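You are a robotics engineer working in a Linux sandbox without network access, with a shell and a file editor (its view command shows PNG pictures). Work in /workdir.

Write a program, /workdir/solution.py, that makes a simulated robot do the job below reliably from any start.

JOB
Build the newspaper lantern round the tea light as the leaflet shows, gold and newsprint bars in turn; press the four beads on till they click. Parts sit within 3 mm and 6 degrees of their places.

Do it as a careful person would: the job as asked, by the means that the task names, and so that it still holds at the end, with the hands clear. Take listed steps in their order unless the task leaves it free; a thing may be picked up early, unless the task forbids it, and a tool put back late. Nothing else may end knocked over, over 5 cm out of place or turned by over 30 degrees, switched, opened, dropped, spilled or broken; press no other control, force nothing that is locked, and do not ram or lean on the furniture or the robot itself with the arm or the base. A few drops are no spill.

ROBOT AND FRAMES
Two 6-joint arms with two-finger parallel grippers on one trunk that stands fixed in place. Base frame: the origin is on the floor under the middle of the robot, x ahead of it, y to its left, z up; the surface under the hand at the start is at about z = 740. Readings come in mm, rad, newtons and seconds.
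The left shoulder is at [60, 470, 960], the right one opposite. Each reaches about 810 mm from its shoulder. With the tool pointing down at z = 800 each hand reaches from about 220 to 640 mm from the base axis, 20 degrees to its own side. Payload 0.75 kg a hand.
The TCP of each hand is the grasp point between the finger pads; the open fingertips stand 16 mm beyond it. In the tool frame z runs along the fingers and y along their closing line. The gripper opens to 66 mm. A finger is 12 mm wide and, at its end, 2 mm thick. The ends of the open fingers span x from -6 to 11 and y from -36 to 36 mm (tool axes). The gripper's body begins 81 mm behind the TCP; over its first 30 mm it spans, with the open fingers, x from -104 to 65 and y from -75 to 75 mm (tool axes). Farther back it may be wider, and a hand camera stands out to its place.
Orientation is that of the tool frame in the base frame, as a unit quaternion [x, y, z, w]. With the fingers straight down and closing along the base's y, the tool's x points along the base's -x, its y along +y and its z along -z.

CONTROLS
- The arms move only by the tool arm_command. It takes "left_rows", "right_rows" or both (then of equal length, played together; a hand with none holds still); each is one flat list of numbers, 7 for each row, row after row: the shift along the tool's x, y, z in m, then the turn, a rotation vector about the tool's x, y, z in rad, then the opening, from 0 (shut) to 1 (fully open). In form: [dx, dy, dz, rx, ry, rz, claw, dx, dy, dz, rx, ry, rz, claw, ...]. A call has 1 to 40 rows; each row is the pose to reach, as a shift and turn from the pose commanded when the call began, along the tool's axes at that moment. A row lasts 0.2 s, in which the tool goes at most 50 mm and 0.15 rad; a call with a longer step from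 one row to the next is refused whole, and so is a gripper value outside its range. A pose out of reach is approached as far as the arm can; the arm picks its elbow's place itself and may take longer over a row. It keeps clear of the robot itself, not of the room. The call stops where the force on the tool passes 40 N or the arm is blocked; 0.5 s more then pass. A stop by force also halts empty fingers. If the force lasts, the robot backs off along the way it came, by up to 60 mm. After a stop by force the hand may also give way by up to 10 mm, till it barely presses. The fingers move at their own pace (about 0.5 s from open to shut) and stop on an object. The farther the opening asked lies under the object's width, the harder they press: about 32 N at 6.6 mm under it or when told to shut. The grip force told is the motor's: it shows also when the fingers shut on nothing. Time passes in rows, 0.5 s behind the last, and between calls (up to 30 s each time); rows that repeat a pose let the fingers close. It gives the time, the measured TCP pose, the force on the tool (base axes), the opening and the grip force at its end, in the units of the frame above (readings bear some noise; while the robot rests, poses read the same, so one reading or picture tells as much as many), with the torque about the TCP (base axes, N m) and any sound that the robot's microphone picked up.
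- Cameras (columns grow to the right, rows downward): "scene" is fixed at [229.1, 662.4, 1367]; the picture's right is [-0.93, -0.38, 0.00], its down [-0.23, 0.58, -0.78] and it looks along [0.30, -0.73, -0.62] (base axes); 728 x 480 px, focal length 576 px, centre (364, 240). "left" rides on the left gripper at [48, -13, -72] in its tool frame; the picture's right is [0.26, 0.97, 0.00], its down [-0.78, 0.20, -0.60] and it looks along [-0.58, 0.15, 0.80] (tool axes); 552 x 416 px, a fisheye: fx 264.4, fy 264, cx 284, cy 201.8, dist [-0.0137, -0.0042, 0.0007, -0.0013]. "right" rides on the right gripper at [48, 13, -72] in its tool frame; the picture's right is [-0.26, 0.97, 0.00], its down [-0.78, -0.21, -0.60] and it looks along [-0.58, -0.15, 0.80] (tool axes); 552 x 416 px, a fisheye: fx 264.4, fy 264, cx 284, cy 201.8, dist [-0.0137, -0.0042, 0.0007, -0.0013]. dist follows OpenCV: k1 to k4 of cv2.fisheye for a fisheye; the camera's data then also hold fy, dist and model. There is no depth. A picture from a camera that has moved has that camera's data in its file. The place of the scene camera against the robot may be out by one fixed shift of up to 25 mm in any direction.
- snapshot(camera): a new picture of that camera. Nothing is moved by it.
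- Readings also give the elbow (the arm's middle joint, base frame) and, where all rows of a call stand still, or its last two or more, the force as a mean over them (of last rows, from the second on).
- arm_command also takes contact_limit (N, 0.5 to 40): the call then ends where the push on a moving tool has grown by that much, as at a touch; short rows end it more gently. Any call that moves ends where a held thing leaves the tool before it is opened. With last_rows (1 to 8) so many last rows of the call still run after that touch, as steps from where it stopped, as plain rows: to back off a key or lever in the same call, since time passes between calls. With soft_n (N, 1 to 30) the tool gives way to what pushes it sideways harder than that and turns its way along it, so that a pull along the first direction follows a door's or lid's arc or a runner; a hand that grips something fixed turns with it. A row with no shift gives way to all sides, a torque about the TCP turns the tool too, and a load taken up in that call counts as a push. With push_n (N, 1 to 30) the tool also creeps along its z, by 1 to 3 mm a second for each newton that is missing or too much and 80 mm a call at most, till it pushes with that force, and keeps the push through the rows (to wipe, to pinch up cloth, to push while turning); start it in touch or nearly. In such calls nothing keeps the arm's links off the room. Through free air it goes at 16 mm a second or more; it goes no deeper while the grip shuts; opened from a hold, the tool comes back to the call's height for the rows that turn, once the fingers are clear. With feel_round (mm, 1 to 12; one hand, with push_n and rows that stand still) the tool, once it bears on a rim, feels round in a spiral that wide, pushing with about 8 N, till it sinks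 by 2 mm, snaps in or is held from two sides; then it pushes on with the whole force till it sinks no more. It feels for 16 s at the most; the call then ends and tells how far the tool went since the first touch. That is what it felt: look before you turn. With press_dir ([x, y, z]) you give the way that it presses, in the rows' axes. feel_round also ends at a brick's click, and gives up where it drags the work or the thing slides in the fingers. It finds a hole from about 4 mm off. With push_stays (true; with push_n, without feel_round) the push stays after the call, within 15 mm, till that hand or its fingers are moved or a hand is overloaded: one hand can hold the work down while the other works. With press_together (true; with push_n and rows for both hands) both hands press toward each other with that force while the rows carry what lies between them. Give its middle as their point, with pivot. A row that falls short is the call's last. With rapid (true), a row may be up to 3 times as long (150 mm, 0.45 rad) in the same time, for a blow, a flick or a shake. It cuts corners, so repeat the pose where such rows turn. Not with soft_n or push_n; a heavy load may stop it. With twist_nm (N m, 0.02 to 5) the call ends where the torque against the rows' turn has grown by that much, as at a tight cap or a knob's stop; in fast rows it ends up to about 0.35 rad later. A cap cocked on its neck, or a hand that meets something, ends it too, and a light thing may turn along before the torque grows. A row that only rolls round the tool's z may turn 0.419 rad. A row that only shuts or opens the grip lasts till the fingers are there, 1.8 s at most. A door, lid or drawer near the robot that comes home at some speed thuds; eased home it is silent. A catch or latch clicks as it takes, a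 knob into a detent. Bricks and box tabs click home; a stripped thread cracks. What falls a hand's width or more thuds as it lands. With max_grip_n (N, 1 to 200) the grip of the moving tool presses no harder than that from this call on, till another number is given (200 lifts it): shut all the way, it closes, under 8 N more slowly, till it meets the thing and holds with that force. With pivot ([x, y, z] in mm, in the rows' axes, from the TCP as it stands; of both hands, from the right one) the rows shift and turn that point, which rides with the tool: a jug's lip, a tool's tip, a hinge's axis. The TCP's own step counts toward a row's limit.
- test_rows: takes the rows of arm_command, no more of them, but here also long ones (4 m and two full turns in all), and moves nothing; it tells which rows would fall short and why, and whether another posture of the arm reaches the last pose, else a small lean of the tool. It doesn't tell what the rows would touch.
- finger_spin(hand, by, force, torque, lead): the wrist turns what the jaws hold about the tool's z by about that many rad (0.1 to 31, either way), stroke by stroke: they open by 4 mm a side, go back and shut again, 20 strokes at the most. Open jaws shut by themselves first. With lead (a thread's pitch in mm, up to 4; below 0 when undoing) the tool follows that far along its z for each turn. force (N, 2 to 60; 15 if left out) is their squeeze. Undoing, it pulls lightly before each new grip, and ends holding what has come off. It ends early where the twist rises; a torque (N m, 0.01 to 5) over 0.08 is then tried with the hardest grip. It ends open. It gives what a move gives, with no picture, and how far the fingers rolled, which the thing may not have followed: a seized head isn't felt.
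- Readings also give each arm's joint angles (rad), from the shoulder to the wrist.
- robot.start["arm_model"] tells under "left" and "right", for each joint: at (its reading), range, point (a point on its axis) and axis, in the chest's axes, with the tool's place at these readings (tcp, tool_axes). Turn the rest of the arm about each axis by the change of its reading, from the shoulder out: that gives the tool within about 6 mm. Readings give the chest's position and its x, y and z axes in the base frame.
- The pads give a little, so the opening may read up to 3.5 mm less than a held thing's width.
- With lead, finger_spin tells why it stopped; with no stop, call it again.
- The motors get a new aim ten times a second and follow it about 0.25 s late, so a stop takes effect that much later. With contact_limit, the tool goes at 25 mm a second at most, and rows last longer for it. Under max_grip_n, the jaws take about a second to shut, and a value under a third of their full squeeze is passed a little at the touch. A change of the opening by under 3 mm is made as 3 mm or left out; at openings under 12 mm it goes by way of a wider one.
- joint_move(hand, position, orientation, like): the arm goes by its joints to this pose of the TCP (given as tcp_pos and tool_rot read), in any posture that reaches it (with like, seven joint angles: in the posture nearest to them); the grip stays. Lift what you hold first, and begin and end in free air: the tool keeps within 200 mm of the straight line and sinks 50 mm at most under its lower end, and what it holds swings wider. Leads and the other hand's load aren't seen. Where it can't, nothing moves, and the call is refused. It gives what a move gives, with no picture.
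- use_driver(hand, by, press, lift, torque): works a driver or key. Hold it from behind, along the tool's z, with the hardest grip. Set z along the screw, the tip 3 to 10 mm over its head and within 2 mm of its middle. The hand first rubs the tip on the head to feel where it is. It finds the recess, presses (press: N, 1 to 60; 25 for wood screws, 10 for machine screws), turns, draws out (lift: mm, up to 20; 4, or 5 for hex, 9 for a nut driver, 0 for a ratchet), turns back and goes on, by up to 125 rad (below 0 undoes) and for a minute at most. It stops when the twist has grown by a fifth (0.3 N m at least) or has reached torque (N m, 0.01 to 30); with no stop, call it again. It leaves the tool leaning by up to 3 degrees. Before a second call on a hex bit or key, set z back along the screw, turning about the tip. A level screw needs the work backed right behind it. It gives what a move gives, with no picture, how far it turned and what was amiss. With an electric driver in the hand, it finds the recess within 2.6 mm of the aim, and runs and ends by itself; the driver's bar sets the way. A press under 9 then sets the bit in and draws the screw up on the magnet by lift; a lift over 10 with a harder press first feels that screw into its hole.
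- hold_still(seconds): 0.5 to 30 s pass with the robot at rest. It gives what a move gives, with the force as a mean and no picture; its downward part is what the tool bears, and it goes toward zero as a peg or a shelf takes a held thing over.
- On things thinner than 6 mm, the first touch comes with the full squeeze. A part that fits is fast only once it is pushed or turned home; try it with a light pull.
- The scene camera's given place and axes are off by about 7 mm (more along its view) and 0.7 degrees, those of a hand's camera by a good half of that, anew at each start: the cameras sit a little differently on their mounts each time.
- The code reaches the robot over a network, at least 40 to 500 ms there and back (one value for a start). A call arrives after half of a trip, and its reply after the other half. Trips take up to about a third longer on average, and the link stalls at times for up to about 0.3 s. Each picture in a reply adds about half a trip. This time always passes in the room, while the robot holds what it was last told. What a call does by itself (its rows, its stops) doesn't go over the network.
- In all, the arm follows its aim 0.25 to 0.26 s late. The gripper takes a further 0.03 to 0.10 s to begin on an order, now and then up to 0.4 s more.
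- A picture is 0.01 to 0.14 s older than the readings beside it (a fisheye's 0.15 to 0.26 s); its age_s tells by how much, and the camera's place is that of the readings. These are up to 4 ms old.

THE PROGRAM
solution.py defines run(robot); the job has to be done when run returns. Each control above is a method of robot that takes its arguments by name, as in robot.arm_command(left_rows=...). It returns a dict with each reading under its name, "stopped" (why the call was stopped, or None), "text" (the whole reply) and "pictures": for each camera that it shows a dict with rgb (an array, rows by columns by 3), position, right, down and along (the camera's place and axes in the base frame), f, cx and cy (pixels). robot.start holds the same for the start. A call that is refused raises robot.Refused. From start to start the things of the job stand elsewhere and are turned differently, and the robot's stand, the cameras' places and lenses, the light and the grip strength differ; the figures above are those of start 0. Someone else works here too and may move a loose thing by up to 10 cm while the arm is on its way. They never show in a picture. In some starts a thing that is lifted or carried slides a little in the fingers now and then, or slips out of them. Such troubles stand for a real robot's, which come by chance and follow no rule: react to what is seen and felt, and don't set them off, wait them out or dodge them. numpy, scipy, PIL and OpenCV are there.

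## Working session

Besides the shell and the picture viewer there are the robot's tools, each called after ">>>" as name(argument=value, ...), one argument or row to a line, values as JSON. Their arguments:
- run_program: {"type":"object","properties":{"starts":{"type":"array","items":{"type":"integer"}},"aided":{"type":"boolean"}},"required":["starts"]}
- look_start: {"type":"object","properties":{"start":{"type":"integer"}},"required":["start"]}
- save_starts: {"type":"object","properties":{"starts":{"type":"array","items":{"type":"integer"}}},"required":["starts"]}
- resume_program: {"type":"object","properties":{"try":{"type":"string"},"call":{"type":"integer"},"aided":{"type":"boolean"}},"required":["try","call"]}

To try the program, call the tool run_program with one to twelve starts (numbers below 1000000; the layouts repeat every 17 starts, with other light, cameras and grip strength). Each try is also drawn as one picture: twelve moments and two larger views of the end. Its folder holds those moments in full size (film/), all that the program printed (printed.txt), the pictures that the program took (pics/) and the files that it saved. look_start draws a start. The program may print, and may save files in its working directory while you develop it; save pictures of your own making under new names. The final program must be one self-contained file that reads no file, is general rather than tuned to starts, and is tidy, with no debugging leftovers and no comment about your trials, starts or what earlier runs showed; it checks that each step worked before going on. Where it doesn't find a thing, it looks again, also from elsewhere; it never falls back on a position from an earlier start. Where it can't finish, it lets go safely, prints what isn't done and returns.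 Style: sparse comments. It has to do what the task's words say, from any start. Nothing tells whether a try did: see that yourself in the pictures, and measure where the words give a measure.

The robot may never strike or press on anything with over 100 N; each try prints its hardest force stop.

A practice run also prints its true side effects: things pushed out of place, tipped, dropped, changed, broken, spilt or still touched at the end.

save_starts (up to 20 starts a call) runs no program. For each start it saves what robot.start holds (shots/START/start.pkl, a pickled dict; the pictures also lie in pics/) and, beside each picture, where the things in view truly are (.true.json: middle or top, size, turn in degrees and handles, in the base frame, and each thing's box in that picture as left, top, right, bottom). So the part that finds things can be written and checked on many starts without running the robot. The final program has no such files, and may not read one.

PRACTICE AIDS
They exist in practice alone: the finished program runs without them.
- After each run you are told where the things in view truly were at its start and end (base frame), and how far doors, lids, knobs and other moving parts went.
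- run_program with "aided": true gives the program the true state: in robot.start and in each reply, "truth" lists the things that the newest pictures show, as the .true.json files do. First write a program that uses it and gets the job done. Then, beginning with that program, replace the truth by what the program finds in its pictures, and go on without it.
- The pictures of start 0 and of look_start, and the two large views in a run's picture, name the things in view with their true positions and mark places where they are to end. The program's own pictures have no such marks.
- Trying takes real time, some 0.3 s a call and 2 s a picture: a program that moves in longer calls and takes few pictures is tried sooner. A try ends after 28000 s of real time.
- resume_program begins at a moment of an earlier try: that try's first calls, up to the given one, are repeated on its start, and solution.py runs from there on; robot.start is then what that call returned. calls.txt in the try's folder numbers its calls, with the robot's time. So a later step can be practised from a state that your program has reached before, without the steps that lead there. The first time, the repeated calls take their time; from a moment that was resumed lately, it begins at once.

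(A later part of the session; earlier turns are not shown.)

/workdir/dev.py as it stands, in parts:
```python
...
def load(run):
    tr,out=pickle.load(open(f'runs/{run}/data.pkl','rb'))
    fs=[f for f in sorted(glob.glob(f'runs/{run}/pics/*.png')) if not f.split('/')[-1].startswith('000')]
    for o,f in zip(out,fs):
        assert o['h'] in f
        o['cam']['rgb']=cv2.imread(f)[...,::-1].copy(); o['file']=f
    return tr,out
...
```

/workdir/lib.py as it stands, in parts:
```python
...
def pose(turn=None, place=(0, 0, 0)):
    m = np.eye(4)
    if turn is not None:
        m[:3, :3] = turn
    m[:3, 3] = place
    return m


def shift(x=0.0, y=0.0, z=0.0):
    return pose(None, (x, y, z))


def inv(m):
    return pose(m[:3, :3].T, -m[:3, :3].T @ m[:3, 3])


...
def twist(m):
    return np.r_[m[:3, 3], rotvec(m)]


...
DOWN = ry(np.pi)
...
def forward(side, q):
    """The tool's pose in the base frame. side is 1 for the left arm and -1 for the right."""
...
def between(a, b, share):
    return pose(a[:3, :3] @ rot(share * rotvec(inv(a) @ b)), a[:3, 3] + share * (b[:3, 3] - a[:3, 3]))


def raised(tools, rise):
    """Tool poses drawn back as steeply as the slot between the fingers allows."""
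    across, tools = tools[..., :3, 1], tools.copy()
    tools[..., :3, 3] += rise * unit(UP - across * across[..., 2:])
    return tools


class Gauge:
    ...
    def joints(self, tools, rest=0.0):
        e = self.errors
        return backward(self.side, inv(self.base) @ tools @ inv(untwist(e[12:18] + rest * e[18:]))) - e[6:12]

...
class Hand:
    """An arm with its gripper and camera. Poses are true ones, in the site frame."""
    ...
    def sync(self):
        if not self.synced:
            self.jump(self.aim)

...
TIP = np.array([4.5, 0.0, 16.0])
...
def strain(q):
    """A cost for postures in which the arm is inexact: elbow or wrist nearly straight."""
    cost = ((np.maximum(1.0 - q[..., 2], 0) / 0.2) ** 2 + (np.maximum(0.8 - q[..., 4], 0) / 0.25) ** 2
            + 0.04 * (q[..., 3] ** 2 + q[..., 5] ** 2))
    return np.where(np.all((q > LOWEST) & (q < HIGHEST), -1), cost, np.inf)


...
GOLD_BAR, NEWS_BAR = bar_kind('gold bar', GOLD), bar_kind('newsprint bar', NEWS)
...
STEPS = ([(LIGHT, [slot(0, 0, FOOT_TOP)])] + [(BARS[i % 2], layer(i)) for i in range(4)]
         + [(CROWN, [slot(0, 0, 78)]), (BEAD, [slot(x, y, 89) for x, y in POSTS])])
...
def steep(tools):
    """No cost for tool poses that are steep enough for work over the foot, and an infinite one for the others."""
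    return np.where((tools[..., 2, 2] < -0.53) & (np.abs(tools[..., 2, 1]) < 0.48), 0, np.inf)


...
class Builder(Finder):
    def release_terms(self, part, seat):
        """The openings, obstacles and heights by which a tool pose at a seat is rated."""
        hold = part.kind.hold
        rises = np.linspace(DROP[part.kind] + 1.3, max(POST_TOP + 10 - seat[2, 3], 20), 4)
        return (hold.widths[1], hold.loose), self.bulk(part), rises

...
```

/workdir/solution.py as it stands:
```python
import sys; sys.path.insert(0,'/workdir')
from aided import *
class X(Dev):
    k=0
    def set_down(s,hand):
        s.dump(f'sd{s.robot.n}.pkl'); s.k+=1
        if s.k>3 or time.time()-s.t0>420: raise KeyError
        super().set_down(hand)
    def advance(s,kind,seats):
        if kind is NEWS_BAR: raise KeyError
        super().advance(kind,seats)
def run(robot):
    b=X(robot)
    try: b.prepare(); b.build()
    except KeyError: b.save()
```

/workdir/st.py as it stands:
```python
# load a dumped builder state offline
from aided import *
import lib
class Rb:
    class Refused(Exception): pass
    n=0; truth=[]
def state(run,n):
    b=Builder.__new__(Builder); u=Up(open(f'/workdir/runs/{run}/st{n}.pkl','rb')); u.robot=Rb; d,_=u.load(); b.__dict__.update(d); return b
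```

```bash
cd /workdir && cat > t71.py <<'EOF'
from st import *
for run,n in (('045_start208',74),('045_start200',91)):
    b=state(run,n)
    part=[p for p in b.parts if p.kind is GOLD_BAR and p.seat is None][0]
    seat=STEPS[1][1][0]; kind=GOLD_BAR; hold=kind.hold
    for hand in b.hands:
        print(run,hand.name,'site',twist(hand.gauge.site))
        tools=(b.foot@seat@kind.turns)[:,None]@hold.grips
        q=hand.gauge.joints(tools.reshape(-1,4,4)); 
        widths,bulk,rises=b.release_terms(part,seat)
        flat=tools.reshape(-1,4,4)
        s0=strain(q); s1=strain(hand.gauge.joints(raised(flat,rises[-1])))
        gap=np.min([b.gap(hand,raised(flat,r),w,bulk) for r in rises for w in widths],0)
        st=steep(flat)
        q1=hand.gauge.joints(raised(flat,rises[-1]))
        g=np.tile(np.arange(len(hold.grips)),len(kind.turns))
        for i in range(len(flat)):
            if (gap[i]>-1 and st[i]==0 and flat[i,2,2]<0 and (s0[i]<np.inf or s1[i]<np.inf or np.isfinite(q[i]).all() and q[i,2]>0.3)):
                print(i,twist(hold.grips[g[i]]@shift(*TIP)@pose(DOWN)),'fee %.1f'%hold.fees[g[i]],'z',flat[i,2,2].round(2),'gap %.1f'%gap[i],'s %.1f %.1f'%(s0[i],s1[i]),q[i],q1[i])
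EOF
python t71.py 2>&1 | cut -c1-200 | head -120
```

```text
045_start208 left site [500.    -5.   752.     0.     0.     0.05]
56 [ 9.    0.   -2.23  0.    0.6   0.  ] fee 2.9 z -0.83 gap 2.8 s inf inf [0.61 1.3  0.37 0.54 1.17 2.03] [0.61 1.27 0.2  0.51 1.36 2.14]
129 [9.   0.   0.27 0.   0.6  0.  ] fee 4.5 z -0.83 gap 2.8 s inf inf [0.61 1.3  0.38 0.54 1.17 2.03] [0.61 1.26 0.2  0.51 1.36 2.15]
154 [-9.    0.   -1.84  0.   -0.7   0.  ] fee 2.9 z -0.76 gap 2.8 s inf inf [ 0.59  1.24  0.54  0.68  1.06 -1.23] [ 0.59  1.14  0.49  0.63  1.18 -1.13]
168 [ 0.    0.   -1.16  0.   -0.9   0.  ] fee 3.8 z -0.62 gap 2.9 s inf 2.1 [ 0.56  1.21  0.7   0.99  0.95 -1.51] [ 0.56  1.07  0.72  0.92  1.02 -1.39]
169 [ 0.    0.   -1.48  0.   -0.8   0.  ] fee 2.1 z -0.7 gap 2.9 s inf 4.4 [ 0.58  1.23  0.6   0.82  1.   -1.35] [ 0.58  1.11  0.59  0.76  1.09 -1.23]
170 [ 0.    0.   -1.84  0.   -0.7   0.  ] fee 1.4 z -0.76 gap 2.9 s inf inf [ 0.6   1.29  0.42  0.65  1.1  -1.18] [ 0.6   1.21  0.33  0.61  1.24 -1.07]
184 [ 9.    0.   -0.88  0.   -1.    0.  ] fee 4.8 z -0.54 gap 3.0 s inf 1.7 [ 0.55  1.23  0.71  1.13  0.93 -1.62] [ 0.55  1.08  0.75  1.06  0.98 -1.5 ]
185 [ 9.    0.   -1.16  0.   -0.9   0.  ] fee 2.5 z -0.62 gap 3.0 s inf 3.2 [ 0.57  1.24  0.63  0.96  0.96 -1.46] [ 0.57  1.1   0.65  0.9   1.03 -1.35]
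186 [ 9.    0.   -1.48  0.   -0.8   0.  ] fee 1.9 z -0.7 gap 3.0 s inf inf [ 0.59  1.28  0.51  0.79  1.02 -1.29] [ 0.59  1.16  0.49  0.74  1.12 -1.19]
201 [18.    0.   -1.16  0.   -0.9   0.  ] fee 2.9 z -0.62 gap 0.3 s inf 4.7 [ 0.59  1.28  0.55  0.94  0.97 -1.41] [ 0.59  1.14  0.57  0.88  1.04 -1.3 ]
202 [18.    0.   -1.48  0.   -0.8   0.  ] fee 2.4 z -0.7 gap -0.7 s inf inf [ 0.61  1.35  0.37  0.76  1.06 -1.23] [ 0.61  1.24  0.33  0.71  1.17 -1.12]
225 [-9.    0.    1.02  0.   -0.8   0.  ] fee 5.8 z -0.7 gap 2.8 s inf 3.0 [ 0.57  1.19  0.68  0.84  0.98 -1.39] [ 0.57  1.07  0.66  0.78  1.08 -1.27]
226 [-9.    0.    0.66  0.   -0.7   0.  ] fee 4.5 z -0.76 gap 2.8 s inf inf [ 0.59  1.23  0.54  0.68  1.06 -1.23] [ 0.59  1.13  0.48  0.63  1.19 -1.12]
240 [ 0.    0.    1.62  0.   -1.    0.  ] fee 7.3 z -0.54 gap 2.8 s inf 1.1 [ 0.54  1.2   0.77  1.15  0.93 -1.66] [ 0.54  1.05  0.8   1.08  0.98 -1.53]
241 [ 0.    0.    1.34  0.   -0.9   0.  ] fee 5.3 z -0.62 gap 2.9 s inf 2.1 [ 0.56  1.2   0.7   0.98  0.95 -1.5 ] [ 0.56  1.07  0.71  0.91  1.02 -1.38]
242 [ 0.    0.    1.02  0.   -0.8   0.  ] fee 4.3 z -0.7 gap 2.9 s inf 4.4 [ 0.58  1.22  0.6   0.82  1.   -1.34] [ 0.58  1.11  0.58  0.76  1.1  -1.23]
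243 [ 0.    0.    0.66  0.   -0.7   0.  ] fee 3.9 z -0.76 gap 2.9 s inf inf [ 0.6   1.29  0.42  0.65  1.1  -1.18] [ 0.6   1.22  0.31  0.61  1.25 -1.06]
257 [ 9.    0.    1.62  0.   -1.    0.  ] fee 6.1 z -0.54 gap 3.0 s inf 1.7 [ 0.55  1.23  0.71  1.13  0.93 -1.62] [ 0.55  1.08  0.75  1.06  0.99 -1.5 ]
258 [ 9.    0.    1.34  0.   -0.9   0.  ] fee 4.9 z -0.62 gap 3.0 s inf 3.2 [ 0.57  1.24  0.63  0.96  0.96 -1.46] [ 0.57  1.1   0.65  0.9   1.03 -1.34]
259 [ 9.    0.    1.02  0.   -0.8   0.  ] fee 4.4 z -0.7 gap 3.0 s inf inf [ 0.59  1.27  0.51  0.79  1.02 -1.29] [ 0.59  1.16  0.49  0.74  1.12 -1.18]
274 [18.    0.    1.62  0.   -1.    0.  ] fee 6.9 z -0.54 gap 3.1 s inf 2.6 [ 0.57  1.26  0.64  1.11  0.94 -1.57] [ 0.57  1.11  0.69  1.04  0.99 -1.46]
275 [18.    0.    1.34  0.   -0.9   0.  ] fee 5.4 z -0.62 gap 1.8 s inf 4.8 [ 0.59  1.28  0.55  0.93  0.97 -1.41] [ 0.59  1.14  0.57  0.87  1.05 -1.3 ]
276 [18.    0.    1.02  0.   -0.8   0.  ] fee 5.0 z -0.7 gap 0.7 s inf inf [ 0.61  1.34  0.37  0.76  1.06 -1.22] [ 0.61  1.24  0.32  0.71  1.18 -1.11]
045_start208 right site [515.   -30.   752.     0.     0.     0.05]
10 [-9.    0.   -1.84  0.   -0.7   0.  ] fee 2.9 z -0.76 gap 2.7 s inf 4.0 [ 0.58  1.19  0.64  0.65  1.05 -1.31] [ 0.58  1.08  0.61  0.6   1.17 -1.2 ]
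11 [-9.    0.   -2.23  0.   -0.6   0.  ] fee 1.6 z -0.83 gap 2.8 s inf inf [ 0.6   1.25  0.47  0.5   1.16 -1.16] [ 0.6   1.19  0.35  0.47  1.32 -1.06]
24 [ 0.    0.   -1.16  0.   -0.9   0.  ] fee 3.8 z -0.62 gap 2.8 s inf 1.3 [ 0.55  1.18  0.77  0.95  0.97 -1.57] [ 0.55  1.04  0.79  0.88  1.04 -1.45]
25 [ 0.    0.   -1.48  0.   -0.8   0.  ] fee 2.1 z -0.7 gap 2.8 s inf 2.7 [ 0.57  1.19  0.69  0.79  1.   -1.42] [ 0.57  1.06  0.68  0.73  1.09 -1.3 ]
26 [ 0.    0.   -1.84  0.   -0.7   0.  ] fee 1.4 z -0.76 gap 2.8 s inf inf [ 0.59  1.23  0.56  0.63  1.07 -1.27] [ 0.59  1.12  0.52  0.58  1.19 -1.16]
40 [ 9.    0.   -0.88  0.   -1.    0.  ] fee 4.8 z -0.54 gap 2.9 s inf 1.0 [ 0.54  1.2   0.77  1.1   0.96 -1.68] [ 0.54  1.05  0.81  1.02  1.01 -1.56]
41 [ 9.    0.   -1.16  0.   -0.9   0.  ] fee 2.5 z -0.62 gap 2.9 s inf 1.9 [ 0.56  1.2   0.71  0.93  0.97 -1.53] [ 0.56  1.06  0.73  0.87  1.04 -1.41]
42 [ 9.    0.   -1.48  0.   -0.8   0.  ] fee 1.9 z -0.7 gap 2.9 s inf 3.9 [ 0.58  1.22  0.62  0.77  1.02 -1.38] [ 0.58  1.1   0.61  0.71  1.11 -1.27]
43 [ 9.    0.   -1.84  0.   -0.7   0.  ] fee 1.5 z -0.76 gap 3.0 s inf inf [ 0.6   1.28  0.46  0.61  1.11 -1.22] [ 0.61  1.19  0.38  0.56  1.24 -1.11]
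57 [18.    0.   -1.16  0.   -0.9   0.  ] fee 2.9 z -0.62 gap 0.4 s inf 2.9 [ 0.57  1.24  0.65  0.91  0.98 -1.49] [ 0.57  1.1   0.67  0.85  1.05 -1.37]
58 [18.    0.   -1.48  0.   -0.8   0.  ] fee 2.4 z -0.7 gap -0.6 s inf inf [ 0.59  1.26  0.53  0.74  1.04 -1.33] [ 0.6   1.14  0.52  0.69  1.13 -1.22]
81 [-9.    0.    1.02  0.   -0.8   0.  ] fee 5.8 z -0.7 gap 2.7 s inf 1.8 [ 0.56  1.15  0.75  0.8   0.99 -1.45] [ 0.56  1.03  0.74  0.74  1.09 -1.34]
82 [-9.    0.    0.66  0.   -0.7   0.  ] fee 4.5 z -0.76 gap 2.7 s inf 4.0 [ 0.58  1.18  0.65  0.65  1.05 -1.31] [ 0.58  1.07  0.6   0.6   1.17 -1.2 ]
83 [-9.    0.    0.27  0.   -0.6   0.  ] fee 3.8 z -0.83 gap 2.7 s inf inf [ 0.6   1.24  0.47  0.5   1.16 -1.16] [ 0.6   1.19  0.33  0.46  1.33 -1.05]
96 [ 0.    0.    1.62  0.   -1.    0.  ] fee 7.3 z -0.54 gap 2.8 s inf 0.6 [ 0.53  1.17  0.83  1.11  0.96 -1.72] [ 0.53  1.02  0.86  1.04  1.01 -1.59]
97 [ 0.    0.    1.34  0.   -0.9   0.  ] fee 5.3 z -0.62 gap 2.8 s inf 1.3 [ 0.55  1.17  0.77  0.95  0.97 -1.57] [ 0.55  1.03  0.78  0.88  1.04 -1.44]
98 [ 0.    0.    1.02  0.   -0.8   0.  ] fee 4.3 z -0.7 gap 2.8 s inf 2.7 [ 0.57  1.18  0.69  0.79  1.   -1.42] [ 0.57  1.06  0.68  0.73  1.1  -1.3 ]
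99 [ 0.    0.    0.66  0.   -0.7   0.  ] fee 3.9 z -0.76 gap 2.8 s inf inf [ 0.59  1.22  0.57  0.63  1.08 -1.26] [ 0.59  1.12  0.51  0.58  1.2  -1.16]
113 [ 9.    0.    1.62  0.   -1.    0.  ] fee 6.1 z -0.54 gap 2.9 s inf 1.0 [ 0.54  1.2   0.78  1.09  0.96 -1.68] [ 0.54  1.05  0.81  1.02  1.01 -1.56]
114 [ 9.    0.    1.34  0.   -0.9   0.  ] fee 4.9 z -0.62 gap 2.9 s inf 2.0 [ 0.56  1.2   0.72  0.93  0.97 -1.53] [ 0.56  1.06  0.73  0.86  1.05 -1.41]
115 [ 9.    0.    1.02  0.   -0.8   0.  ] fee 4.4 z -0.7 gap 2.9 s inf 4.0 [ 0.58  1.22  0.62  0.77  1.02 -1.37] [ 0.58  1.1   0.6   0.71  1.11 -1.26]
116 [ 9.    0.    0.66  0.   -0.7   0.  ] fee 4.0 z -0.76 gap 3.0 s inf inf [ 0.6   1.27  0.46  0.61  1.11 -1.22] [ 0.61  1.19  0.38  0.56  1.25 -1.11]
130 [18.    0.    1.62  0.   -1.    0.  ] fee 6.9 z -0.54 gap 3.0 s inf 1.6 [ 0.56  1.22  0.72  1.07  0.96 -1.64] [ 0.56  1.07  0.76  1.01  1.01 -1.52]
131 [18.    0.    1.34  0.   -0.9   0.  ] fee 5.4 z -0.62 gap 2.0 s inf 2.9 [ 0.57  1.23  0.65  0.91  0.98 -1.49] [ 0.57  1.09  0.66  0.85  1.06 -1.37]
132 [18.    0.    1.02  0.   -0.8   0.  ] fee 5.0 z -0.7 gap 0.7 s inf inf [ 0.6   1.26  0.53  0.74  1.04 -1.33] [ 0.6   1.14  0.51  0.69  1.14 -1.22]
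183 [ 0.    0.   -2.23  0.    0.6   0.  ] fee 1.0 z -0.83 gap 2.8 s inf inf [0.61 1.28 0.42 0.49 1.17 2.  ] [0.61 1.26 0.2  0.45 1.38 2.12]
200 [ 9.    0.   -2.23  0.    0.6   0.  ] fee 2.9 z -0.83 gap 2.7 s inf inf [0.6  1.22 0.54 0.51 1.13 1.95] [0.6  1.14 0.46 0.48 1.27 2.04]
256 [0.   0.   0.27 0.   0.6  0.  ] fee 3.5 z -0.83 gap 2.8 s inf inf [0.61 1.28 0.42 0.49 1.18 2.  ] [0.61 1.26 0.2  0.45 1.38 2.12]
273 [9.   0.   0.27 0.   0.6  0.  ] fee 4.5 z -0.83 gap 2.7 s inf inf [0.6  1.22 0.54 0.51 1.13 1.95] [0.6  1.14 0.45 0.47 1.28 2.05]
045_start200 left site [520.    -5.   752.     0.     0.    -0.05]
56 [ 9.    0.   -2.23  0.    0.6   0.  ] fee 2.9 z -0.83 gap 2.8 s inf inf [0.63 1.29 0.41 0.48 1.14 2.01] [0.63 1.25 0.23 0.44 1.33 2.12]
129 [9.   0.   0.27 0.   0.6  0.  ] fee 4.5 z -0.83 gap 2.8 s inf inf [0.63 1.28 0.41 0.48 1.15 2.01] [0.63 1.27 0.19 0.44 1.35 2.13]
154 [-9.    0.   -1.84  0.   -0.7   0.  ] fee 2.9 z -0.76 gap 2.8 s inf inf [ 0.62  1.22  0.58  0.63  1.02 -1.27] [ 0.62  1.11  0.54  0.58  1.14 -1.16]
155 [-9.    0.   -2.23  0.   -0.6   0.  ] fee 1.6 z -0.83 gap 2.9 s inf inf [ 0.64  1.31  0.34  0.48  1.16 -1.11] [ 0.64  1.27  0.19  0.44  1.34 -1.  ]
168 [ 0.    0.   -1.16  0.   -0.9   0.  ] fee 3.8 z -0.62 gap 2.9 s inf 1.7 [ 0.59  1.2   0.73  0.94  0.92 -1.54] [ 0.59  1.06  0.74  0.87  0.99 -1.42]
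169 [ 0.    0.   -1.48  0.   -0.8   0.  ] fee 2.1 z -0.7 gap 2.9 s inf 3.6 [ 0.61  1.21  0.64  0.77  0.96 -1.38] [ 0.61  1.09  0.62  0.71  1.06 -1.27]
170 [ 0.    0.   -1.84  0.   -0.7   0.  ] fee 1.4 z -0.76 gap 2.9 s inf inf [ 0.63  1.27  0.48  0.61  1.05 -1.22] [ 0.63  1.17  0.42  0.56  1.18 -1.11]
185 [ 9.    0.   -1.16  0.   -0.9   0.  ] fee 2.5 z -0.62 gap 3.0 s inf 2.6 [ 0.6   1.23  0.66  0.92  0.93 -1.5 ] [ 0.6   1.09  0.68  0.85  1.   -1.38]
186 [ 9.    0.   -1.48  0.   -0.8   0.  ] fee 1.9 z -0.7 gap 3.0 s inf inf [ 0.62  1.26  0.55  0.75  0.98 -1.33] [ 0.62  1.14  0.54  0.69  1.08 -1.22]
187 [ 9.    0.   -1.84  0.   -0.7   0.  ] fee 1.5 z -0.76 gap 3.1 s inf inf [ 0.64  1.35  0.32  0.58  1.11 -1.15] [ 0.64  1.29  0.19  0.53  1.27 -1.03]
201 [18.    0.   -1.16  0.   -0.9   0.  ] fee 2.9 z -0.62 gap 0.4 s inf 3.9 [ 0.61  1.26  0.59  0.89  0.94 -1.45] [ 0.61  1.13  0.61  0.83  1.01 -1.34]
202 [18.    0.   -1.48  0.   -0.8   0.  ] fee 2.4 z -0.7 gap -0.6 s inf inf [ 0.63  1.31  0.44  0.72  1.02 -1.28] [ 0.63  1.19  0.42  0.66  1.12 -1.17]
225 [-9.    0.    1.02  0.   -0.8   0.  ] fee 5.8 z -0.7 gap 2.8 s inf 2.5 [ 0.6   1.18  0.71  0.79  0.95 -1.42] [ 0.6   1.05  0.69  0.72  1.05 -1.3 ]
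226 [-9.    0.    0.66  0.   -0.7   0.  ] fee 4.5 z -0.76 gap 2.8 s inf inf [ 0.62  1.21  0.58  0.63  1.02 -1.26] [ 0.62  1.11  0.53  0.58  1.15 -1.16]
227 [-9.    0.    0.27  0.   -0.6   0.  ] fee 3.8 z -0.83 gap 2.8 s inf inf [ 0.64  1.31  0.35  0.48  1.17 -1.1 ] [ 0.64  1.26  0.19  0.44  1.35 -1.  ]
240 [ 0.    0.    1.62  0.   -1.    0.  ] fee 7.3 z -0.54 gap 0.2 s inf 0.9 [ 0.57  1.19  0.79  1.11  0.91 -1.7 ] [ 0.57  1.04  0.83  1.03  0.96 -1.57]
241 [ 0.    0.    1.34  0.   -0.9   0.  ] fee 5.3 z -0.62 gap 2.9 s inf 1.8 [ 0.59  1.19  0.73  0.94  0.92 -1.54] [ 0.59  1.05  0.74  0.87  0.99 -1.41]
242 [ 0.    0.    1.02  0.   -0.8   0.  ] fee 4.3 z -0.7 gap 2.9 s inf 3.7 [ 0.61  1.21  0.64  0.77  0.97 -1.38] [ 0.61  1.09  0.62  0.71  1.06 -1.26]
243 [ 0.    0.    0.66  0.   -0.7   0.  ] fee 3.9 z -0.76 gap 2.9 s inf inf [ 0.63  1.26  0.48  0.61  1.06 -1.22] [ 0.63  1.17  0.41  0.56  1.19 -1.11]
257 [ 9.    0.    1.62  0.   -1.    0.  ] fee 6.1 z -0.54 gap 0.7 s inf 1.4 [ 0.58  1.22  0.74  1.09  0.91 -1.66] [ 0.58  1.07  0.78  1.01  0.96 -1.53]
258 [ 9.    0.    1.34  0.   -0.9   0.  ] fee 4.9 z -0.62 gap 3.0 s inf 2.7 [ 0.6   1.22  0.67  0.92  0.93 -1.5 ] [ 0.6   1.09  0.68  0.85  1.   -1.38]
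259 [ 9.    0.    1.02  0.   -0.8   0.  ] fee 4.4 z -0.7 gap 3.0 s inf inf [ 0.62  1.25  0.55  0.74  0.99 -1.33] [ 0.62  1.13  0.53  0.69  1.09 -1.22]
260 [ 9.    0.    0.66  0.   -0.7   0.  ] fee 4.0 z -0.76 gap 3.1 s inf inf [ 0.64  1.34  0.32  0.58  1.12 -1.15] [ 0.64  1.28  0.19  0.53  1.27 -1.03]
274 [18.    0.    1.62  0.   -1.    0.  ] fee 6.9 z -0.54 gap 3.1 s inf 2.1 [ 0.6   1.25  0.68  1.07  0.91 -1.61] [ 0.6   1.1   0.72  0.99  0.96 -1.49]
275 [18.    0.    1.34  0.   -0.9   0.  ] fee 5.4 z -0.62 gap 1.9 s inf 4.0 [ 0.61  1.26  0.59  0.89  0.94 -1.45] [ 0.61  1.12  0.61  0.83  1.02 -1.33]
276 [18.    0.    1.02  0.   -0.8   0.  ] fee 5.0 z -0.7 gap 0.7 s inf inf [ 0.63  1.3   0.44  0.72  1.02 -1.27] [ 0.63  1.19  0.41  0.66  1.12 -1.16]
045_start200 right site [495.   -15.   752.     0.     0.     0.05]
10 [-9.    0.   -1.84  0.   -0.7   0.  ] fee 2.9 z -0.76 gap 2.8 s inf 3.2 [ 0.56  1.17  0.68  0.71  1.02 -1.32] [ 0.56  1.05  0.64  0.66  1.14 -1.21]
11 [-9.    0.   -2.23  0.   -0.6   0.  ] fee 1.6 z -0.83 gap 2.8 s inf inf [ 0.59  1.22  0.53  0.57  1.12 -1.18] [ 0.59  1.14  0.43  0.53  1.27 -1.08]
24 [ 0.    0.   -1.16  0.   -0.9   0.  ] fee 3.8 z -0.62 gap 2.9 s inf 1.0 [ 0.53  1.16  0.8   1.02  0.94 -1.59] [ 0.53  1.02  0.82  0.95  1.01 -1.46]
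25 [ 0.    0.   -1.48  0.   -0.8   0.  ] fee 2.1 z -0.7 gap 2.9 s inf 2.1 [ 0.55  1.17  0.72  0.86  0.97 -1.43] [ 0.55  1.04  0.71  0.79  1.07 -1.32]
26 [ 0.    0.   -1.84  0.   -0.7   0.  ] fee 1.4 z -0.76 gap 2.9 s inf 4.8 [ 0.58  1.2   0.61  0.7   1.04 -1.28] [ 0.58  1.1   0.56  0.65  1.16 -1.18]
27 [ 0.    0.   -2.23  0.   -0.6   0.  ] fee 1.0 z -0.83 gap 3.0 s inf inf [ 0.6   1.29  0.4   0.55  1.17 -1.13] [ 0.6   1.25  0.2   0.51  1.36 -1.01]
40 [ 9.    0.   -0.88  0.   -1.    0.  ] fee 4.8 z -0.54 gap 0.4 s inf 0.8 [ 0.53  1.19  0.8   1.17  0.94 -1.7 ] [ 0.53  1.03  0.84  1.09  0.99 -1.58]
41 [ 9.    0.   -1.16  0.   -0.9   0.  ] fee 2.5 z -0.62 gap 3.0 s inf 1.5 [ 0.55  1.18  0.75  1.    0.95 -1.55] [ 0.55  1.05  0.76  0.93  1.02 -1.43]
42 [ 9.    0.   -1.48  0.   -0.8   0.  ] fee 1.9 z -0.7 gap 3.0 s inf 3.2 [ 0.57  1.2   0.66  0.84  0.99 -1.39] [ 0.57  1.08  0.65  0.78  1.08 -1.28]
43 [ 9.    0.   -1.84  0.   -0.7   0.  ] fee 1.5 z -0.76 gap 3.1 s inf inf [ 0.59  1.25  0.51  0.68  1.07 -1.24] [ 0.59  1.15  0.46  0.63  1.2  -1.13]
57 [18.    0.   -1.16  0.   -0.9   0.  ] fee 2.9 z -0.62 gap 0.4 s inf 2.3 [ 0.56  1.21  0.68  0.98  0.95 -1.51] [ 0.56  1.08  0.7   0.92  1.03 -1.39]
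58 [18.    0.   -1.48  0.   -0.8   0.  ] fee 2.4 z -0.7 gap -0.6 s inf 4.8 [ 0.58  1.24  0.58  0.81  1.01 -1.35] [ 0.58  1.12  0.57  0.76  1.1  -1.24]
69 [-18.     0.    -0.15   0.    -0.5    0.  ] fee 5.9 z -0.88 gap 2.7 s inf inf [ 0.6   1.27  0.38  0.45  1.24 -1.08] [ 0.6   1.23  0.2   0.42  1.44 -0.99]
81 [-9.    0.    1.02  0.   -0.8   0.  ] fee 5.8 z -0.7 gap 2.8 s 1.3 1.4 [ 0.54  1.14  0.78  0.87  0.97 -1.47] [ 0.54  1.01  0.77  0.81  1.06 -1.35]
82 [-9.    0.    0.66  0.   -0.7   0.  ] fee 4.5 z -0.76 gap 2.8 s inf 3.3 [ 0.56  1.16  0.68  0.71  1.02 -1.32] [ 0.56  1.05  0.64  0.66  1.14 -1.21]
83 [-9.    0.    0.27  0.   -0.6   0.  ] fee 3.8 z -0.83 gap 2.8 s inf inf [ 0.59  1.22  0.53  0.57  1.12 -1.17] [ 0.59  1.14  0.42  0.53  1.28 -1.08]
97 [ 0.    0.    1.34  0.   -0.9   0.  ] fee 5.3 z -0.62 gap 2.9 s inf 1.0 [ 0.53  1.15  0.8   1.02  0.94 -1.58] [ 0.53  1.02  0.81  0.95  1.01 -1.46]
98 [ 0.    0.    1.02  0.   -0.8   0.  ] fee 4.3 z -0.7 gap 2.9 s inf 2.2 [ 0.55  1.16  0.73  0.85  0.98 -1.43] [ 0.55  1.04  0.71  0.79  1.07 -1.31]
99 [ 0.    0.    0.66  0.   -0.7   0.  ] fee 3.9 z -0.76 gap 2.9 s inf 4.9 [ 0.58  1.2   0.61  0.7   1.04 -1.28] [ 0.58  1.09  0.56  0.65  1.17 -1.17]
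100 [ 0.    0.    0.27  0.   -0.6   0.  ] fee 3.5 z -0.83 gap 3.0 s inf inf [ 0.6   1.28  0.4   0.55  1.17 -1.13] [ 0.6   1.25  0.2   0.51  1.37 -1.01]
113 [ 9.    0.    1.62  0.   -1.    0.  ] fee 6.1 z -0.54 gap 2.5 s inf 0.8 [ 0.53  1.18  0.81  1.16  0.94 -1.7 ] [ 0.53  1.03  0.84  1.09  0.99 -1.57]
114 [ 9.    0.    1.34  0.   -0.9   0.  ] fee 4.9 z -0.62 gap 3.0 s inf 1.5 [ 0.55  1.18  0.75  1.    0.95 -1.55] [ 0.55  1.04  0.76  0.93  1.02 -1.42]
115 [ 9.    0.    1.02  0.   -0.8   0.  ] fee 4.4 z -0.7 gap 3.0 s inf 3.3 [ 0.57  1.2   0.66  0.83  0.99 -1.39] [ 0.57  1.07  0.64  0.77  1.09 -1.28]
116 [ 9.    0.    0.66  0.   -0.7   0.  ] fee 4.0 z -0.76 gap 3.1 s inf inf [ 0.59  1.24  0.52  0.68  1.07 -1.23] [ 0.59  1.15  0.45  0.63  1.2  -1.13]
130 [18.    0.    1.62  0.   -1.    0.  ] fee 6.9 z -0.54 gap 3.1 s inf 1.2 [ 0.54  1.2   0.75  1.15  0.94 -1.66] [ 0.54  1.06  0.79  1.07  0.99 -1.54]
131 [18.    0.    1.34  0.   -0.9   0.  ] fee 5.4 z -0.62 gap 1.9 s inf 2.3 [ 0.56  1.21  0.69  0.98  0.96 -1.51] [ 0.56  1.07  0.7   0.91  1.03 -1.39]
132 [18.    0.    1.02  0.   -0.8   0.  ] fee 5.0 z -0.7 gap 0.7 s inf 4.9 [ 0.58  1.23  0.58  0.81  1.01 -1.34] [ 0.58  1.12  0.56  0.76  1.11 -1.23]
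167 [-9.    0.   -2.23  0.    0.6   0.  ] fee 1.2 z -0.83 gap 3.0 s inf inf [0.61 1.28 0.42 0.55 1.15 2.01] [0.61 1.23 0.26 0.51 1.33 2.12]
183 [ 0.    0.   -2.23  0.    0.6   0.  ] fee 1.0 z -0.83 gap 2.9 s inf inf [0.59 1.22 0.55 0.56 1.1  1.96] [0.59 1.13 0.47 0.53 1.24 2.05]
199 [ 9.    0.   -2.65  0.    0.5   0.  ] fee 1.6 z -0.88 gap 2.8 s inf inf [0.61 1.26 0.42 0.44 1.21 2.06] [0.61 1.24 0.2  0.42 1.42 2.16]
200 [ 9.    0.   -2.23  0.    0.6   0.  ] fee 2.9 z -0.83 gap 2.8 s inf 4.7 [0.58 1.18 0.63 0.58 1.07 1.92] [0.58 1.08 0.57 0.54 1.2  2.01]
239 [-9.    0.    0.27  0.    0.6   0.  ] fee 3.7 z -0.83 gap 3.0 s inf inf [0.61 1.27 0.43 0.54 1.15 2.01] [0.61 1.26 0.2  0.5  1.36 2.13]
256 [0.   0.   0.27 0.   0.6  0.  ] fee 3.5 z -0.83 gap 2.8 s inf inf [0.59 1.22 0.55 0.56 1.1  1.96] [0.59 1.13 0.46 0.53 1.25 2.06]
272 [ 9.    0.   -0.15  0.    0.5   0.  ] fee 3.6 z -0.88 gap 2.8 s inf inf [0.61 1.26 0.42 0.44 1.21 2.06] [0.61 1.24 0.2  0.42 1.43 2.16]
273 [9.   0.   0.27 0.   0.6  0.  ] fee 4.5 z -0.83 gap 2.8 s inf 4.8 [0.58 1.17 0.63 0.58 1.07 1.93] [0.58 1.08 0.57 0.54 1.21 2.02]
```

```bash
cd /workdir && python - <<'EOF'
import pickle
s=pickle.load(open('shots/0/start.pkl','rb'))
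m=s['arm_model']
for side in ('left','right'):
    d=m[side]
    print(side, d if not isinstance(d,dict) else {k:v for k,v in d.items()})
EOF
sed -n 130,260p src/e_arm.py
```

```text
left {'at': [0.91089, 0.31817, 0.0, 1.20812, 0.00087, 1.62769, 0.90967], 'range': [[-3.05433, 3.05433], [-1.81514, 1.22173], [0.0, 0.0], [0.03491, 3.10669], [-3.05433, 3.05433], [-1.8326, 2.19911], [-3.05433, 3.05433]], 'point': [[60.0, 470.0, -48.0], [60.0, 470.0, 0.0], [60.0, 470.0, 0.0], [152.2, 351.2, 266.3], [274.7, 193.3, 275.2], [335.9, 114.4, 279.6], [335.1, 115.4, 174.9]], 'axis': [[0.0, 0.0, -1.0], [0.7901, 0.613, 0.0], [0.0, 0.0, 0.0], [0.7901, 0.613, 0.0], [-0.6124, 0.7893, -0.0444], [0.7901, 0.613, -0.0008], [0.0083, -0.0094, 0.9999]], 'slides': [False, False, False, False, False, False, False], 'tcp': [334.4, 116.2, 79.9], 'tool_axes': [[-1.0, 0.0005, 0.0075], [0.0006, 1.0, 0.0093], [-0.0075, 0.0094, -0.9999]]}
right {'at': [0.91351, 0.33406, 0.0, 1.14755, 0.00052, 1.6729, 0.91036], 'range': [[-3.05433, 3.05433], [-1.81514, 1.22173], [0.0, 0.0], [0.03491, 3.10669], [-3.05433, 3.05433], [-1.8326, 2.19911], [-3.05433, 3.05433]], 'point': [[60.0, -470.0, -48.1], [60.0, -470.0, 0.0], [60.0, -470.0, 0.0], [154.5, -347.6, 263.9], [276.2, -189.9, 281.7], [337.0, -111.0, 290.6], [336.2, -112.1, 185.9]], 'axis': [[0.0, 0.0, 1.0], [-0.7916, 0.611, 0.0], [0.0, 0.0, 0.0], [-0.7916, 0.611, 0.0], [0.6085, 0.7885, 0.0891], [-0.7917, 0.6109, 0.0005], [-0.0083, -0.0099, -0.9999]], 'slides': [False, False, False, False, False, False, False], 'tcp': [335.5, -113.0, 90.9], 'tool_axes': [[-1.0, -0.0023, 0.0075], [-0.0024, 0.9999, -0.0099], [-0.0075, -0.0099, -0.9999]]}
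        self.clicked |= bool(re.search('heard.*(snap|click)', reply['text']))

    @property
    def tool(self):
        return self.gauge.tool(self.q)

    def snapshot(self):
        time.sleep(0.4)  # a picture is older than its readings, so the arms must have been at rest that long
        self.listen(reply := self.robot.snapshot(camera=self.name))
        picture = reply['pictures'][self.name]
        self.q = backward(self.side, camera_of(picture) @ inv(self.told_mount))
        return picture

    def take(self, part, hold, grasp):
        self.load, part.hand, part.hold, part.grasp, part.fumbles = part, self, hold, grasp, 0

    def let_go(self):
        part, self.load = self.load, None
        part.rest, part.hand = part.place, None

    def leave_in(self, seat):
        self.load.seat, self.load.giver, self.load.clicked = seat, self, self.clicked
        self.let_go()

    def sync(self):
        if not self.synced:
            self.jump(self.aim)

    def jump(self, q):
        """Goes to joint readings by an absolute move, after which the commanded pose is known."""
        goal, self.aim, self.synced = forward(self.side, q), q, True
        self.read(self.robot.joint_move(hand=self.name, position=goal[:3, 3].tolist(),
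                                        orientation=Rotation.from_matrix(goal[:3, :3]).as_quat().tolist(),
                                        like=np.insert(q, 2, 0).tolist()))

    def send(self, aims, **limits):
        """Plays commanded joint angles as rows; False if the robot stopped on the way."""
        goals, last = [], forward(self.side, self.aim)
        for aim in aims:
            goal = forward(self.side, aim)
            step = twist(inv(last) @ goal)
            count = int(max(np.linalg.norm(step[:3]) / 48, np.linalg.norm(step[3:]) / 0.145)) + 1
            goals += [between(last, goal, (i + 1) / count) for i in range(count)]
            last = goal
        for start in range(0, len(goals), 40):
            back, batch = inv(forward(self.side, self.aim)), goals[start:start + 40]
            rows = [np.r_[twist(back @ goal) / [1000, 1000, 1000, 1, 1, 1], self.opening / GAPE] for goal in batch]
            self.aim = backward(self.side, batch[-1])
            self.read(self.robot.arm_command(**{self.name + '_rows': np.round(rows, 7).ravel().tolist()}, **limits))
            if self.stopped:
                return False
        return True

    def follow(self, path):
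        """Takes the joint readings along a path, leading each joint by its friction."""
        aims, last, aim = [], self.q, self.aim
        for q in path:
            moving = np.abs(q - last) > 0.001
            aim = np.where(moving, q + self.trim + np.where(q > last, LEADS[1], LEADS[0]), aim)
            last = np.where(moving, q, last)
            aims.append(aim)
        return self.send(aims)

    def straight(self, start, goal, step):
        move = twist(inv(start) @ goal)
        count = int(max(np.linalg.norm(move[:3]), 300 * np.linalg.norm(move[3:])) / step) + 1
        return [self.gauge.exact_joints(between(start, goal, (i + 1) / count)) for i in range(count)]

    def line(self, goal, step):
        self.follow(self.straight(self.tool, goal, step))

    def run_up(self, goal, length):
        """Joint readings for coming straight down to a pose such that each joint slides, and always from the same side."""
        q, above, ways = self.gauge.exact_joints(goal), raised(goal, length), []
        straight, least = self.gauge.exact_joints(above) - q, length * LEAST_RUN
        slopes = slopes_of(lambda j: self.gauge.tool(j) @ shift(*TIP), q) * np.array([1, 1, 1, 50, 50, 50])[:, None]
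        for side in (-1, 1):
            sides = np.r_[side, -1, np.where(straight[2:] < -0.001, -1, 1)]
            extra, slant = nnls(slopes * sides, slopes @ (straight - sides * least))
            ways.append((slant, sides * (least + extra)))
        away = min(ways, key=first)[1]
        return self.straight(self.tool, above, 20)[:-1] + [q + away * share for share in (1, 1, 0.75, 0.5, 0.3, 0.13, 0)]

    def settle(self, goal, point, within, tries, length=9):
        """Comes down to a pose, again and again if need be, and learns by how much to aim off.

        If something holds the tool up, it stays just above that, and tells how far above the pose.
        """
        level, high, sunk, rise = unit(goal[:3, 1] * [1, 1, 0]), np.inf, 0.0, 0.0
        for attempt in range(tries + 1):
            if (attempt == tries and not rise) or not self.follow(self.run_up(goal, length)):
                break
            miss = carry(self.tool, point) - carry(goal, point)
            log('    settle', miss)
            # Much of a small miss is chance, so the misses at one place are averaged.
            self.tried, gross = self.tried + 1, np.clip(miss, -4, 4)
            step = -gross / (self.tried + 1.7) - 0.5 * (gross - np.clip(gross, -1.6, 1.6))
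            step[2] = -gross[2] * (0.5 if attempt else 0.7)
            if miss[2] > max(within[2], high - 0.25) and not rise:
                rise, step[2], goal = miss[2] + 0.4, -sunk, shift(z=miss[2] + 0.4) @ goal
                log('    held up', rise)
            self.trim += self.steps_for(step, point)
            high, sunk = miss[2] if miss[2] > within[2] else np.inf, sunk + step[2]
            if np.all(np.abs([miss @ np.cross(level, UP), miss @ level, miss[2]]) < within):
                break
        return rise

    def slopes(self, point):
        """How a point of the tool moves, and how the tool turns, in the site's axes with each joint."""
        slopes = slopes_of(lambda q: self.gauge.tool(q) @ shift(*point), self.q)
        return np.vstack([self.tool[:3, :3] @ slopes[:3], self.tool[:3, :3] @ slopes[3:]])

    def steps_for(self, move, point):
        slopes = self.slopes(point) * np.array([1, 1, 1, 100, 100, 100])[:, None]
        return np.linalg.solve(slopes.T @ slopes + 400 * np.eye(6), slopes.T @ np.r_[move, 0, 0, 0])

    def stir(self, point, toward):
        """Circles a point of the tool about a spot beside it, by the wrist alone, whose joints give way most easily."""
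        per_mm = np.linalg.pinv(self.slopes(point)[:2, 3:5], 0.2)
        sizes = np.r_[np.linspace(1.4, 2.6, 7), np.linspace(2.6, 0, 13)]
        moves = [toward + size * rz(k * TAU / 8)[:2, 0] for k, size in enumerate(sizes)]
        self.send([self.aim + np.r_[0, 0, 0, per_mm @ move, 0] for move in moves])

    def grip(self, opening, force=FULL_GRIP):
        self.opening = float(np.clip(opening, 0, GAPE))
        self.send([self.aim], max_grip_n=force)


def camera_of(picture):
    axes = Rotation.from_matrix(np.c_[picture['right'], picture['down'], picture['along']]).as_matrix()
    return pose(axes, picture['position'])
```

```bash
cd /workdir && cat > x_lim.py <<'EOF'
import sys; sys.path.insert(0,'/workdir')
from lib import *
def run(robot):
    h=Hand(robot,'right'); h.sync()
    for q1 in (1.17,1.19,1.2,1.21,1.215,1.22,1.225,1.24):
        goal=forward(-1,np.array([0.56,q1,0.72,0.9,0.97,-1.5]))
        start=forward(-1,h.aim)
        rows=[np.r_[twist(inv(start)@between(start,goal,s))/[1000,1000,1000,1,1,1],1] for s in np.linspace(0.05,1,20)]
        r=robot.test_rows(right_rows=np.round(rows,7).ravel().tolist())
        print(q1,r['text'][:260].replace('\n',' | '))
EOF
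cp x_lim.py solution.py; cat dry.py; ls runs | tail -50 | tr '\n' ' '
```

```text
# kinematic dry run of the planner on detected layouts
from sv import *
import sys,time,lib,traceback
from aided import flog,LOG
class R:
    class Refused(Exception): pass
class H(Hand):
    def jump(s,q): s.q=s.aim=q; s.synced=True
    def follow(s,path,**k):
        b=s.cell; Q=np.vstack([s.q,path]); u=np.linspace(0,len(Q)-1,3*len(Q)-2); Q=np.array([np.interp(u,np.arange(len(Q)),c) for c in Q.T]).T
        T=np.array([s.gauge.tool(q) for q in Q]); name=[f.name for f in traceback.extract_stack() if f.filename.endswith('lib.py')]
        if name[-1] in('travel','park') or 'draw_back' in name or (name[-2:]==['pick','line']):
            bulk=b.bulk(); g=b.gap(s,T,s.width if s.load else s.opening,bulk)
            if not s.load and s.opening!=s.width:
                for w in np.linspace(s.width,s.opening,4)[:3]: g[:13]=np.minimum(g[:13],b.gap(s,T[:13],w,bulk))
            if s.load: g=np.minimum(g,load_gap(T@s.load.grasp,s.load.kind.bulk,bulk))
            a=b.apart(s,Q,b.arm_bulk(b.other(s),b.other(s).q))
            if g.min()<min(7,g[0]-1.5,g[-1]-1.5) or g[6:].min(initial=9)<1 or a.min()<3: print('  AUDIT',name[-3:],'gap %.1f ends %.1f %.1f arm %.1f'%(g.min(),g[0],g[-1],a.min()),twist(T[np.argmin(g)]))
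        s.go(path); return True
    def go(s,path): s.q=s.aim=path[-1]; s.stopped=None; s.width=s.expect if s.load else s.opening; return True
    def send(s,aims,**k): s.clicked=True; return True
    def grip(s,o,f=0): s.opening=o; s.width=o or s.expect
class Dry(Builder):
    def look(s,h,*a): 
        class V: camera=h.tool@h.mount
        return V
    def confirm(s,p,h): return 1
    def study(s,p): p.studied=True; list(s.close_views(p.place,4 if p.kind is BEAD else 2))
    def fit(s,b,V,*a):
        class F:
            place=b.place; cover=1; count=50
            def hole_signs(turn=np.eye(3)):
                hole=-b.place[:3,2]
                return np.exp(50*(NORMALS@(hole@turn)-1))*(unit(V[0].camera[:3,3]-b.place[:3,3])@hole>0.4)
        return F
    def measure(s,h): pass
    def pick(s,part,plan):
        c,hand,hold,grip=plan
        hand.expect=np.mean(hold.widths) if hold is not ASKEW else 4.8+7*np.sqrt(1-grip[1,1]**2)*(abs(grip[1,1])<0.9)
        super().pick(part,plan); hand.width=hand.expect
    def secure(s,p):
        if p.kind is BEAD: s.press(p,0,14)
        p.done=True
    def survey(s):
        s.stale=False; p=s.lost.pop(); s.parts.append(p); P=p.place
        if p.kind is not BEAD: p.place=resting(p.kind,spot_of(P)[None],0)[0]
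        elif P[2,2]>0.8: p.place=shift(*P[:2,3],7)
def quiet(*a):
    if (a[0]=='=====' and (a[2]>4.9 or a[4])) or (a[0]=='  release cost' and a[1]>3) or a[0] in('  set down','  tight route') or (a[0]=='TROUBLE' and 'set down' not in str(a[1])): flog(*a[:6])
for k in map(int,sys.argv[1:]):
    V,T=survey(k); r=R(); r.start=pickle.load(open(f'shots/{k}/start.pkl','rb')); S,_=pickle.load(open(rundir(k)+'/truth.pkl','rb'))
    GOLD_BAR.clear=0.45; b=Builder(r); LOG[0]=None; b.close_views=lambda p,n=2:V; t=time.time(); b.in_vain=2; b.search(V,True); LOG[0]=sys.stdout
    print('#### layout',k,len(b.parts),[(round(np.degrees(np.arccos(p.place[2,2]))),min((x for x in T if x[0] is BEAD),key=lambda x:np.linalg.norm(x[1][:3,3]-p.place[:3,3]))[2]) for p in b.parts if p.kind is BEAD],'%.0fs'%(time.time()-t))
    b.__class__=Dry; del b.close_views; b.lost=[]
    for h in b.hands: h.__class__=H; h.cell=b; h.gauge=Gauge(h.side,S)
    lib.log=quiet; t=time.time()
    try: b.build(); b.leave(); print([h.tool[:3,3] for h in b.hands])
    except Trouble as e: print('GAVE UP',e)
    print('%.0fs'%(time.time()-t)); lib.log=flog
034_start72 034_start73 034_start76 034_start79 035_start100 035_start101 035_start85 035_start95 036_start91 036_start94 036_start96 036_start97 037_start103 037_start104 037_start110 037_start114 038_start200 038_start201 038_start202 038_start203 039_start13 039_start200 039_start30 039_start47 040_start100 040_start101 040_start103 040_start104 040_start110 040_start114 040_start59 040_start72 040_start76 040_start85 040_start91 040_start95 041_start200 041_start30 042_start204 042_start205 042_start206 042_start207 043_start208 043_start209 043_start210 043_start211 044_start200 044_start208 045_start200 045_start208 
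```

>>> run_program(
  starts=[208],
  aided=true,
)

```text
start 208: the program ran to its end; ended at 1 s after 9 calls; force stops 0; side effects: none; picture: runs/046_start208/film.png
truly, at the start (base frame, mm): battery tea light middle [499.0, -173.0, 770.0], turned -10.0 degrees; gold bar middle [611.0, -37.0, 759.0], turned 81.0 degrees; gold bar middle [413.0, -215.0, 759.0], turned 0.0 degrees; newsprint bar middle [385.0, 95.0, 759.0], turned 159.0 degrees; newsprint bar middle [394.0, -4.0, 759.0], turned -92.0 degrees; gold bar middle [413.0, 195.0, 759.0], turned 0.0 degrees; gold bar middle [390.0, -166.0, 759.0], turned 178.0 degrees; newsprint bar middle [395.0, 273.0, 757.0], turned 13.0 degrees; newsprint bar middle [518.0, -287.0, 758.0], turned -72.0 degrees; bangle crown middle [558.0, 165.0, 756.0], turned -82.0 degrees; top bead middle [623.0, -284.0, 760.0], turned -38.0 degrees; top bead middle [571.0, -148.0, 760.0], turned 36.0 degrees; top bead middle [351.0, -48.0, 760.0], turned 136.0 degrees; top bead middle [626.0, -125.0, 760.0], turned 145.0 degrees; lantern foot middle [508.0, -10.0, 797.0], turned -90.0 degrees; blue work board middle [488.0, -10.0, 751.0], turned -90.0 degrees
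truly, at the end (base frame, mm): battery tea light middle [499.0, -173.0, 770.0], turned -10.0 degrees; gold bar middle [611.0, -37.0, 759.0], turned 81.0 degrees; gold bar middle [413.0, -215.0, 759.0], turned 0.0 degrees; newsprint bar middle [385.0, 95.0, 759.0], turned 159.0 degrees; newsprint bar middle [394.0, -4.0, 759.0], turned -92.0 degrees; gold bar middle [413.0, 195.0, 759.0], turned 0.0 degrees; gold bar middle [390.0, -166.0, 759.0], turned 178.0 degrees; newsprint bar middle [395.0, 273.0, 757.0], turned 13.0 degrees; newsprint bar middle [518.0, -287.0, 758.0], turned -72.0 degrees; bangle crown middle [558.0, 165.0, 756.0], turned -82.0 degrees; top bead middle [623.0, -284.0, 760.0], turned -38.0 degrees; top bead middle [571.0, -148.0, 760.0], turned 36.0 degrees; top bead middle [351.0, -48.0, 760.0], turned 136.0 degrees; top bead middle [626.0, -125.0, 760.0], turned 145.0 degrees; lantern foot middle [508.0, -10.0, 797.0], turned -90.0 degrees; blue work board middle [488.0, -10.0, 751.0], turned -90.0 degrees
1.17 every row is in reach
1.19 every row is in reach
1.2 every row is in reach
1.21 every row is in reach
1.215 every row is in reach
1.22 every row is in reach
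1.225 every row is in reach
1.24 every row is in reach
```

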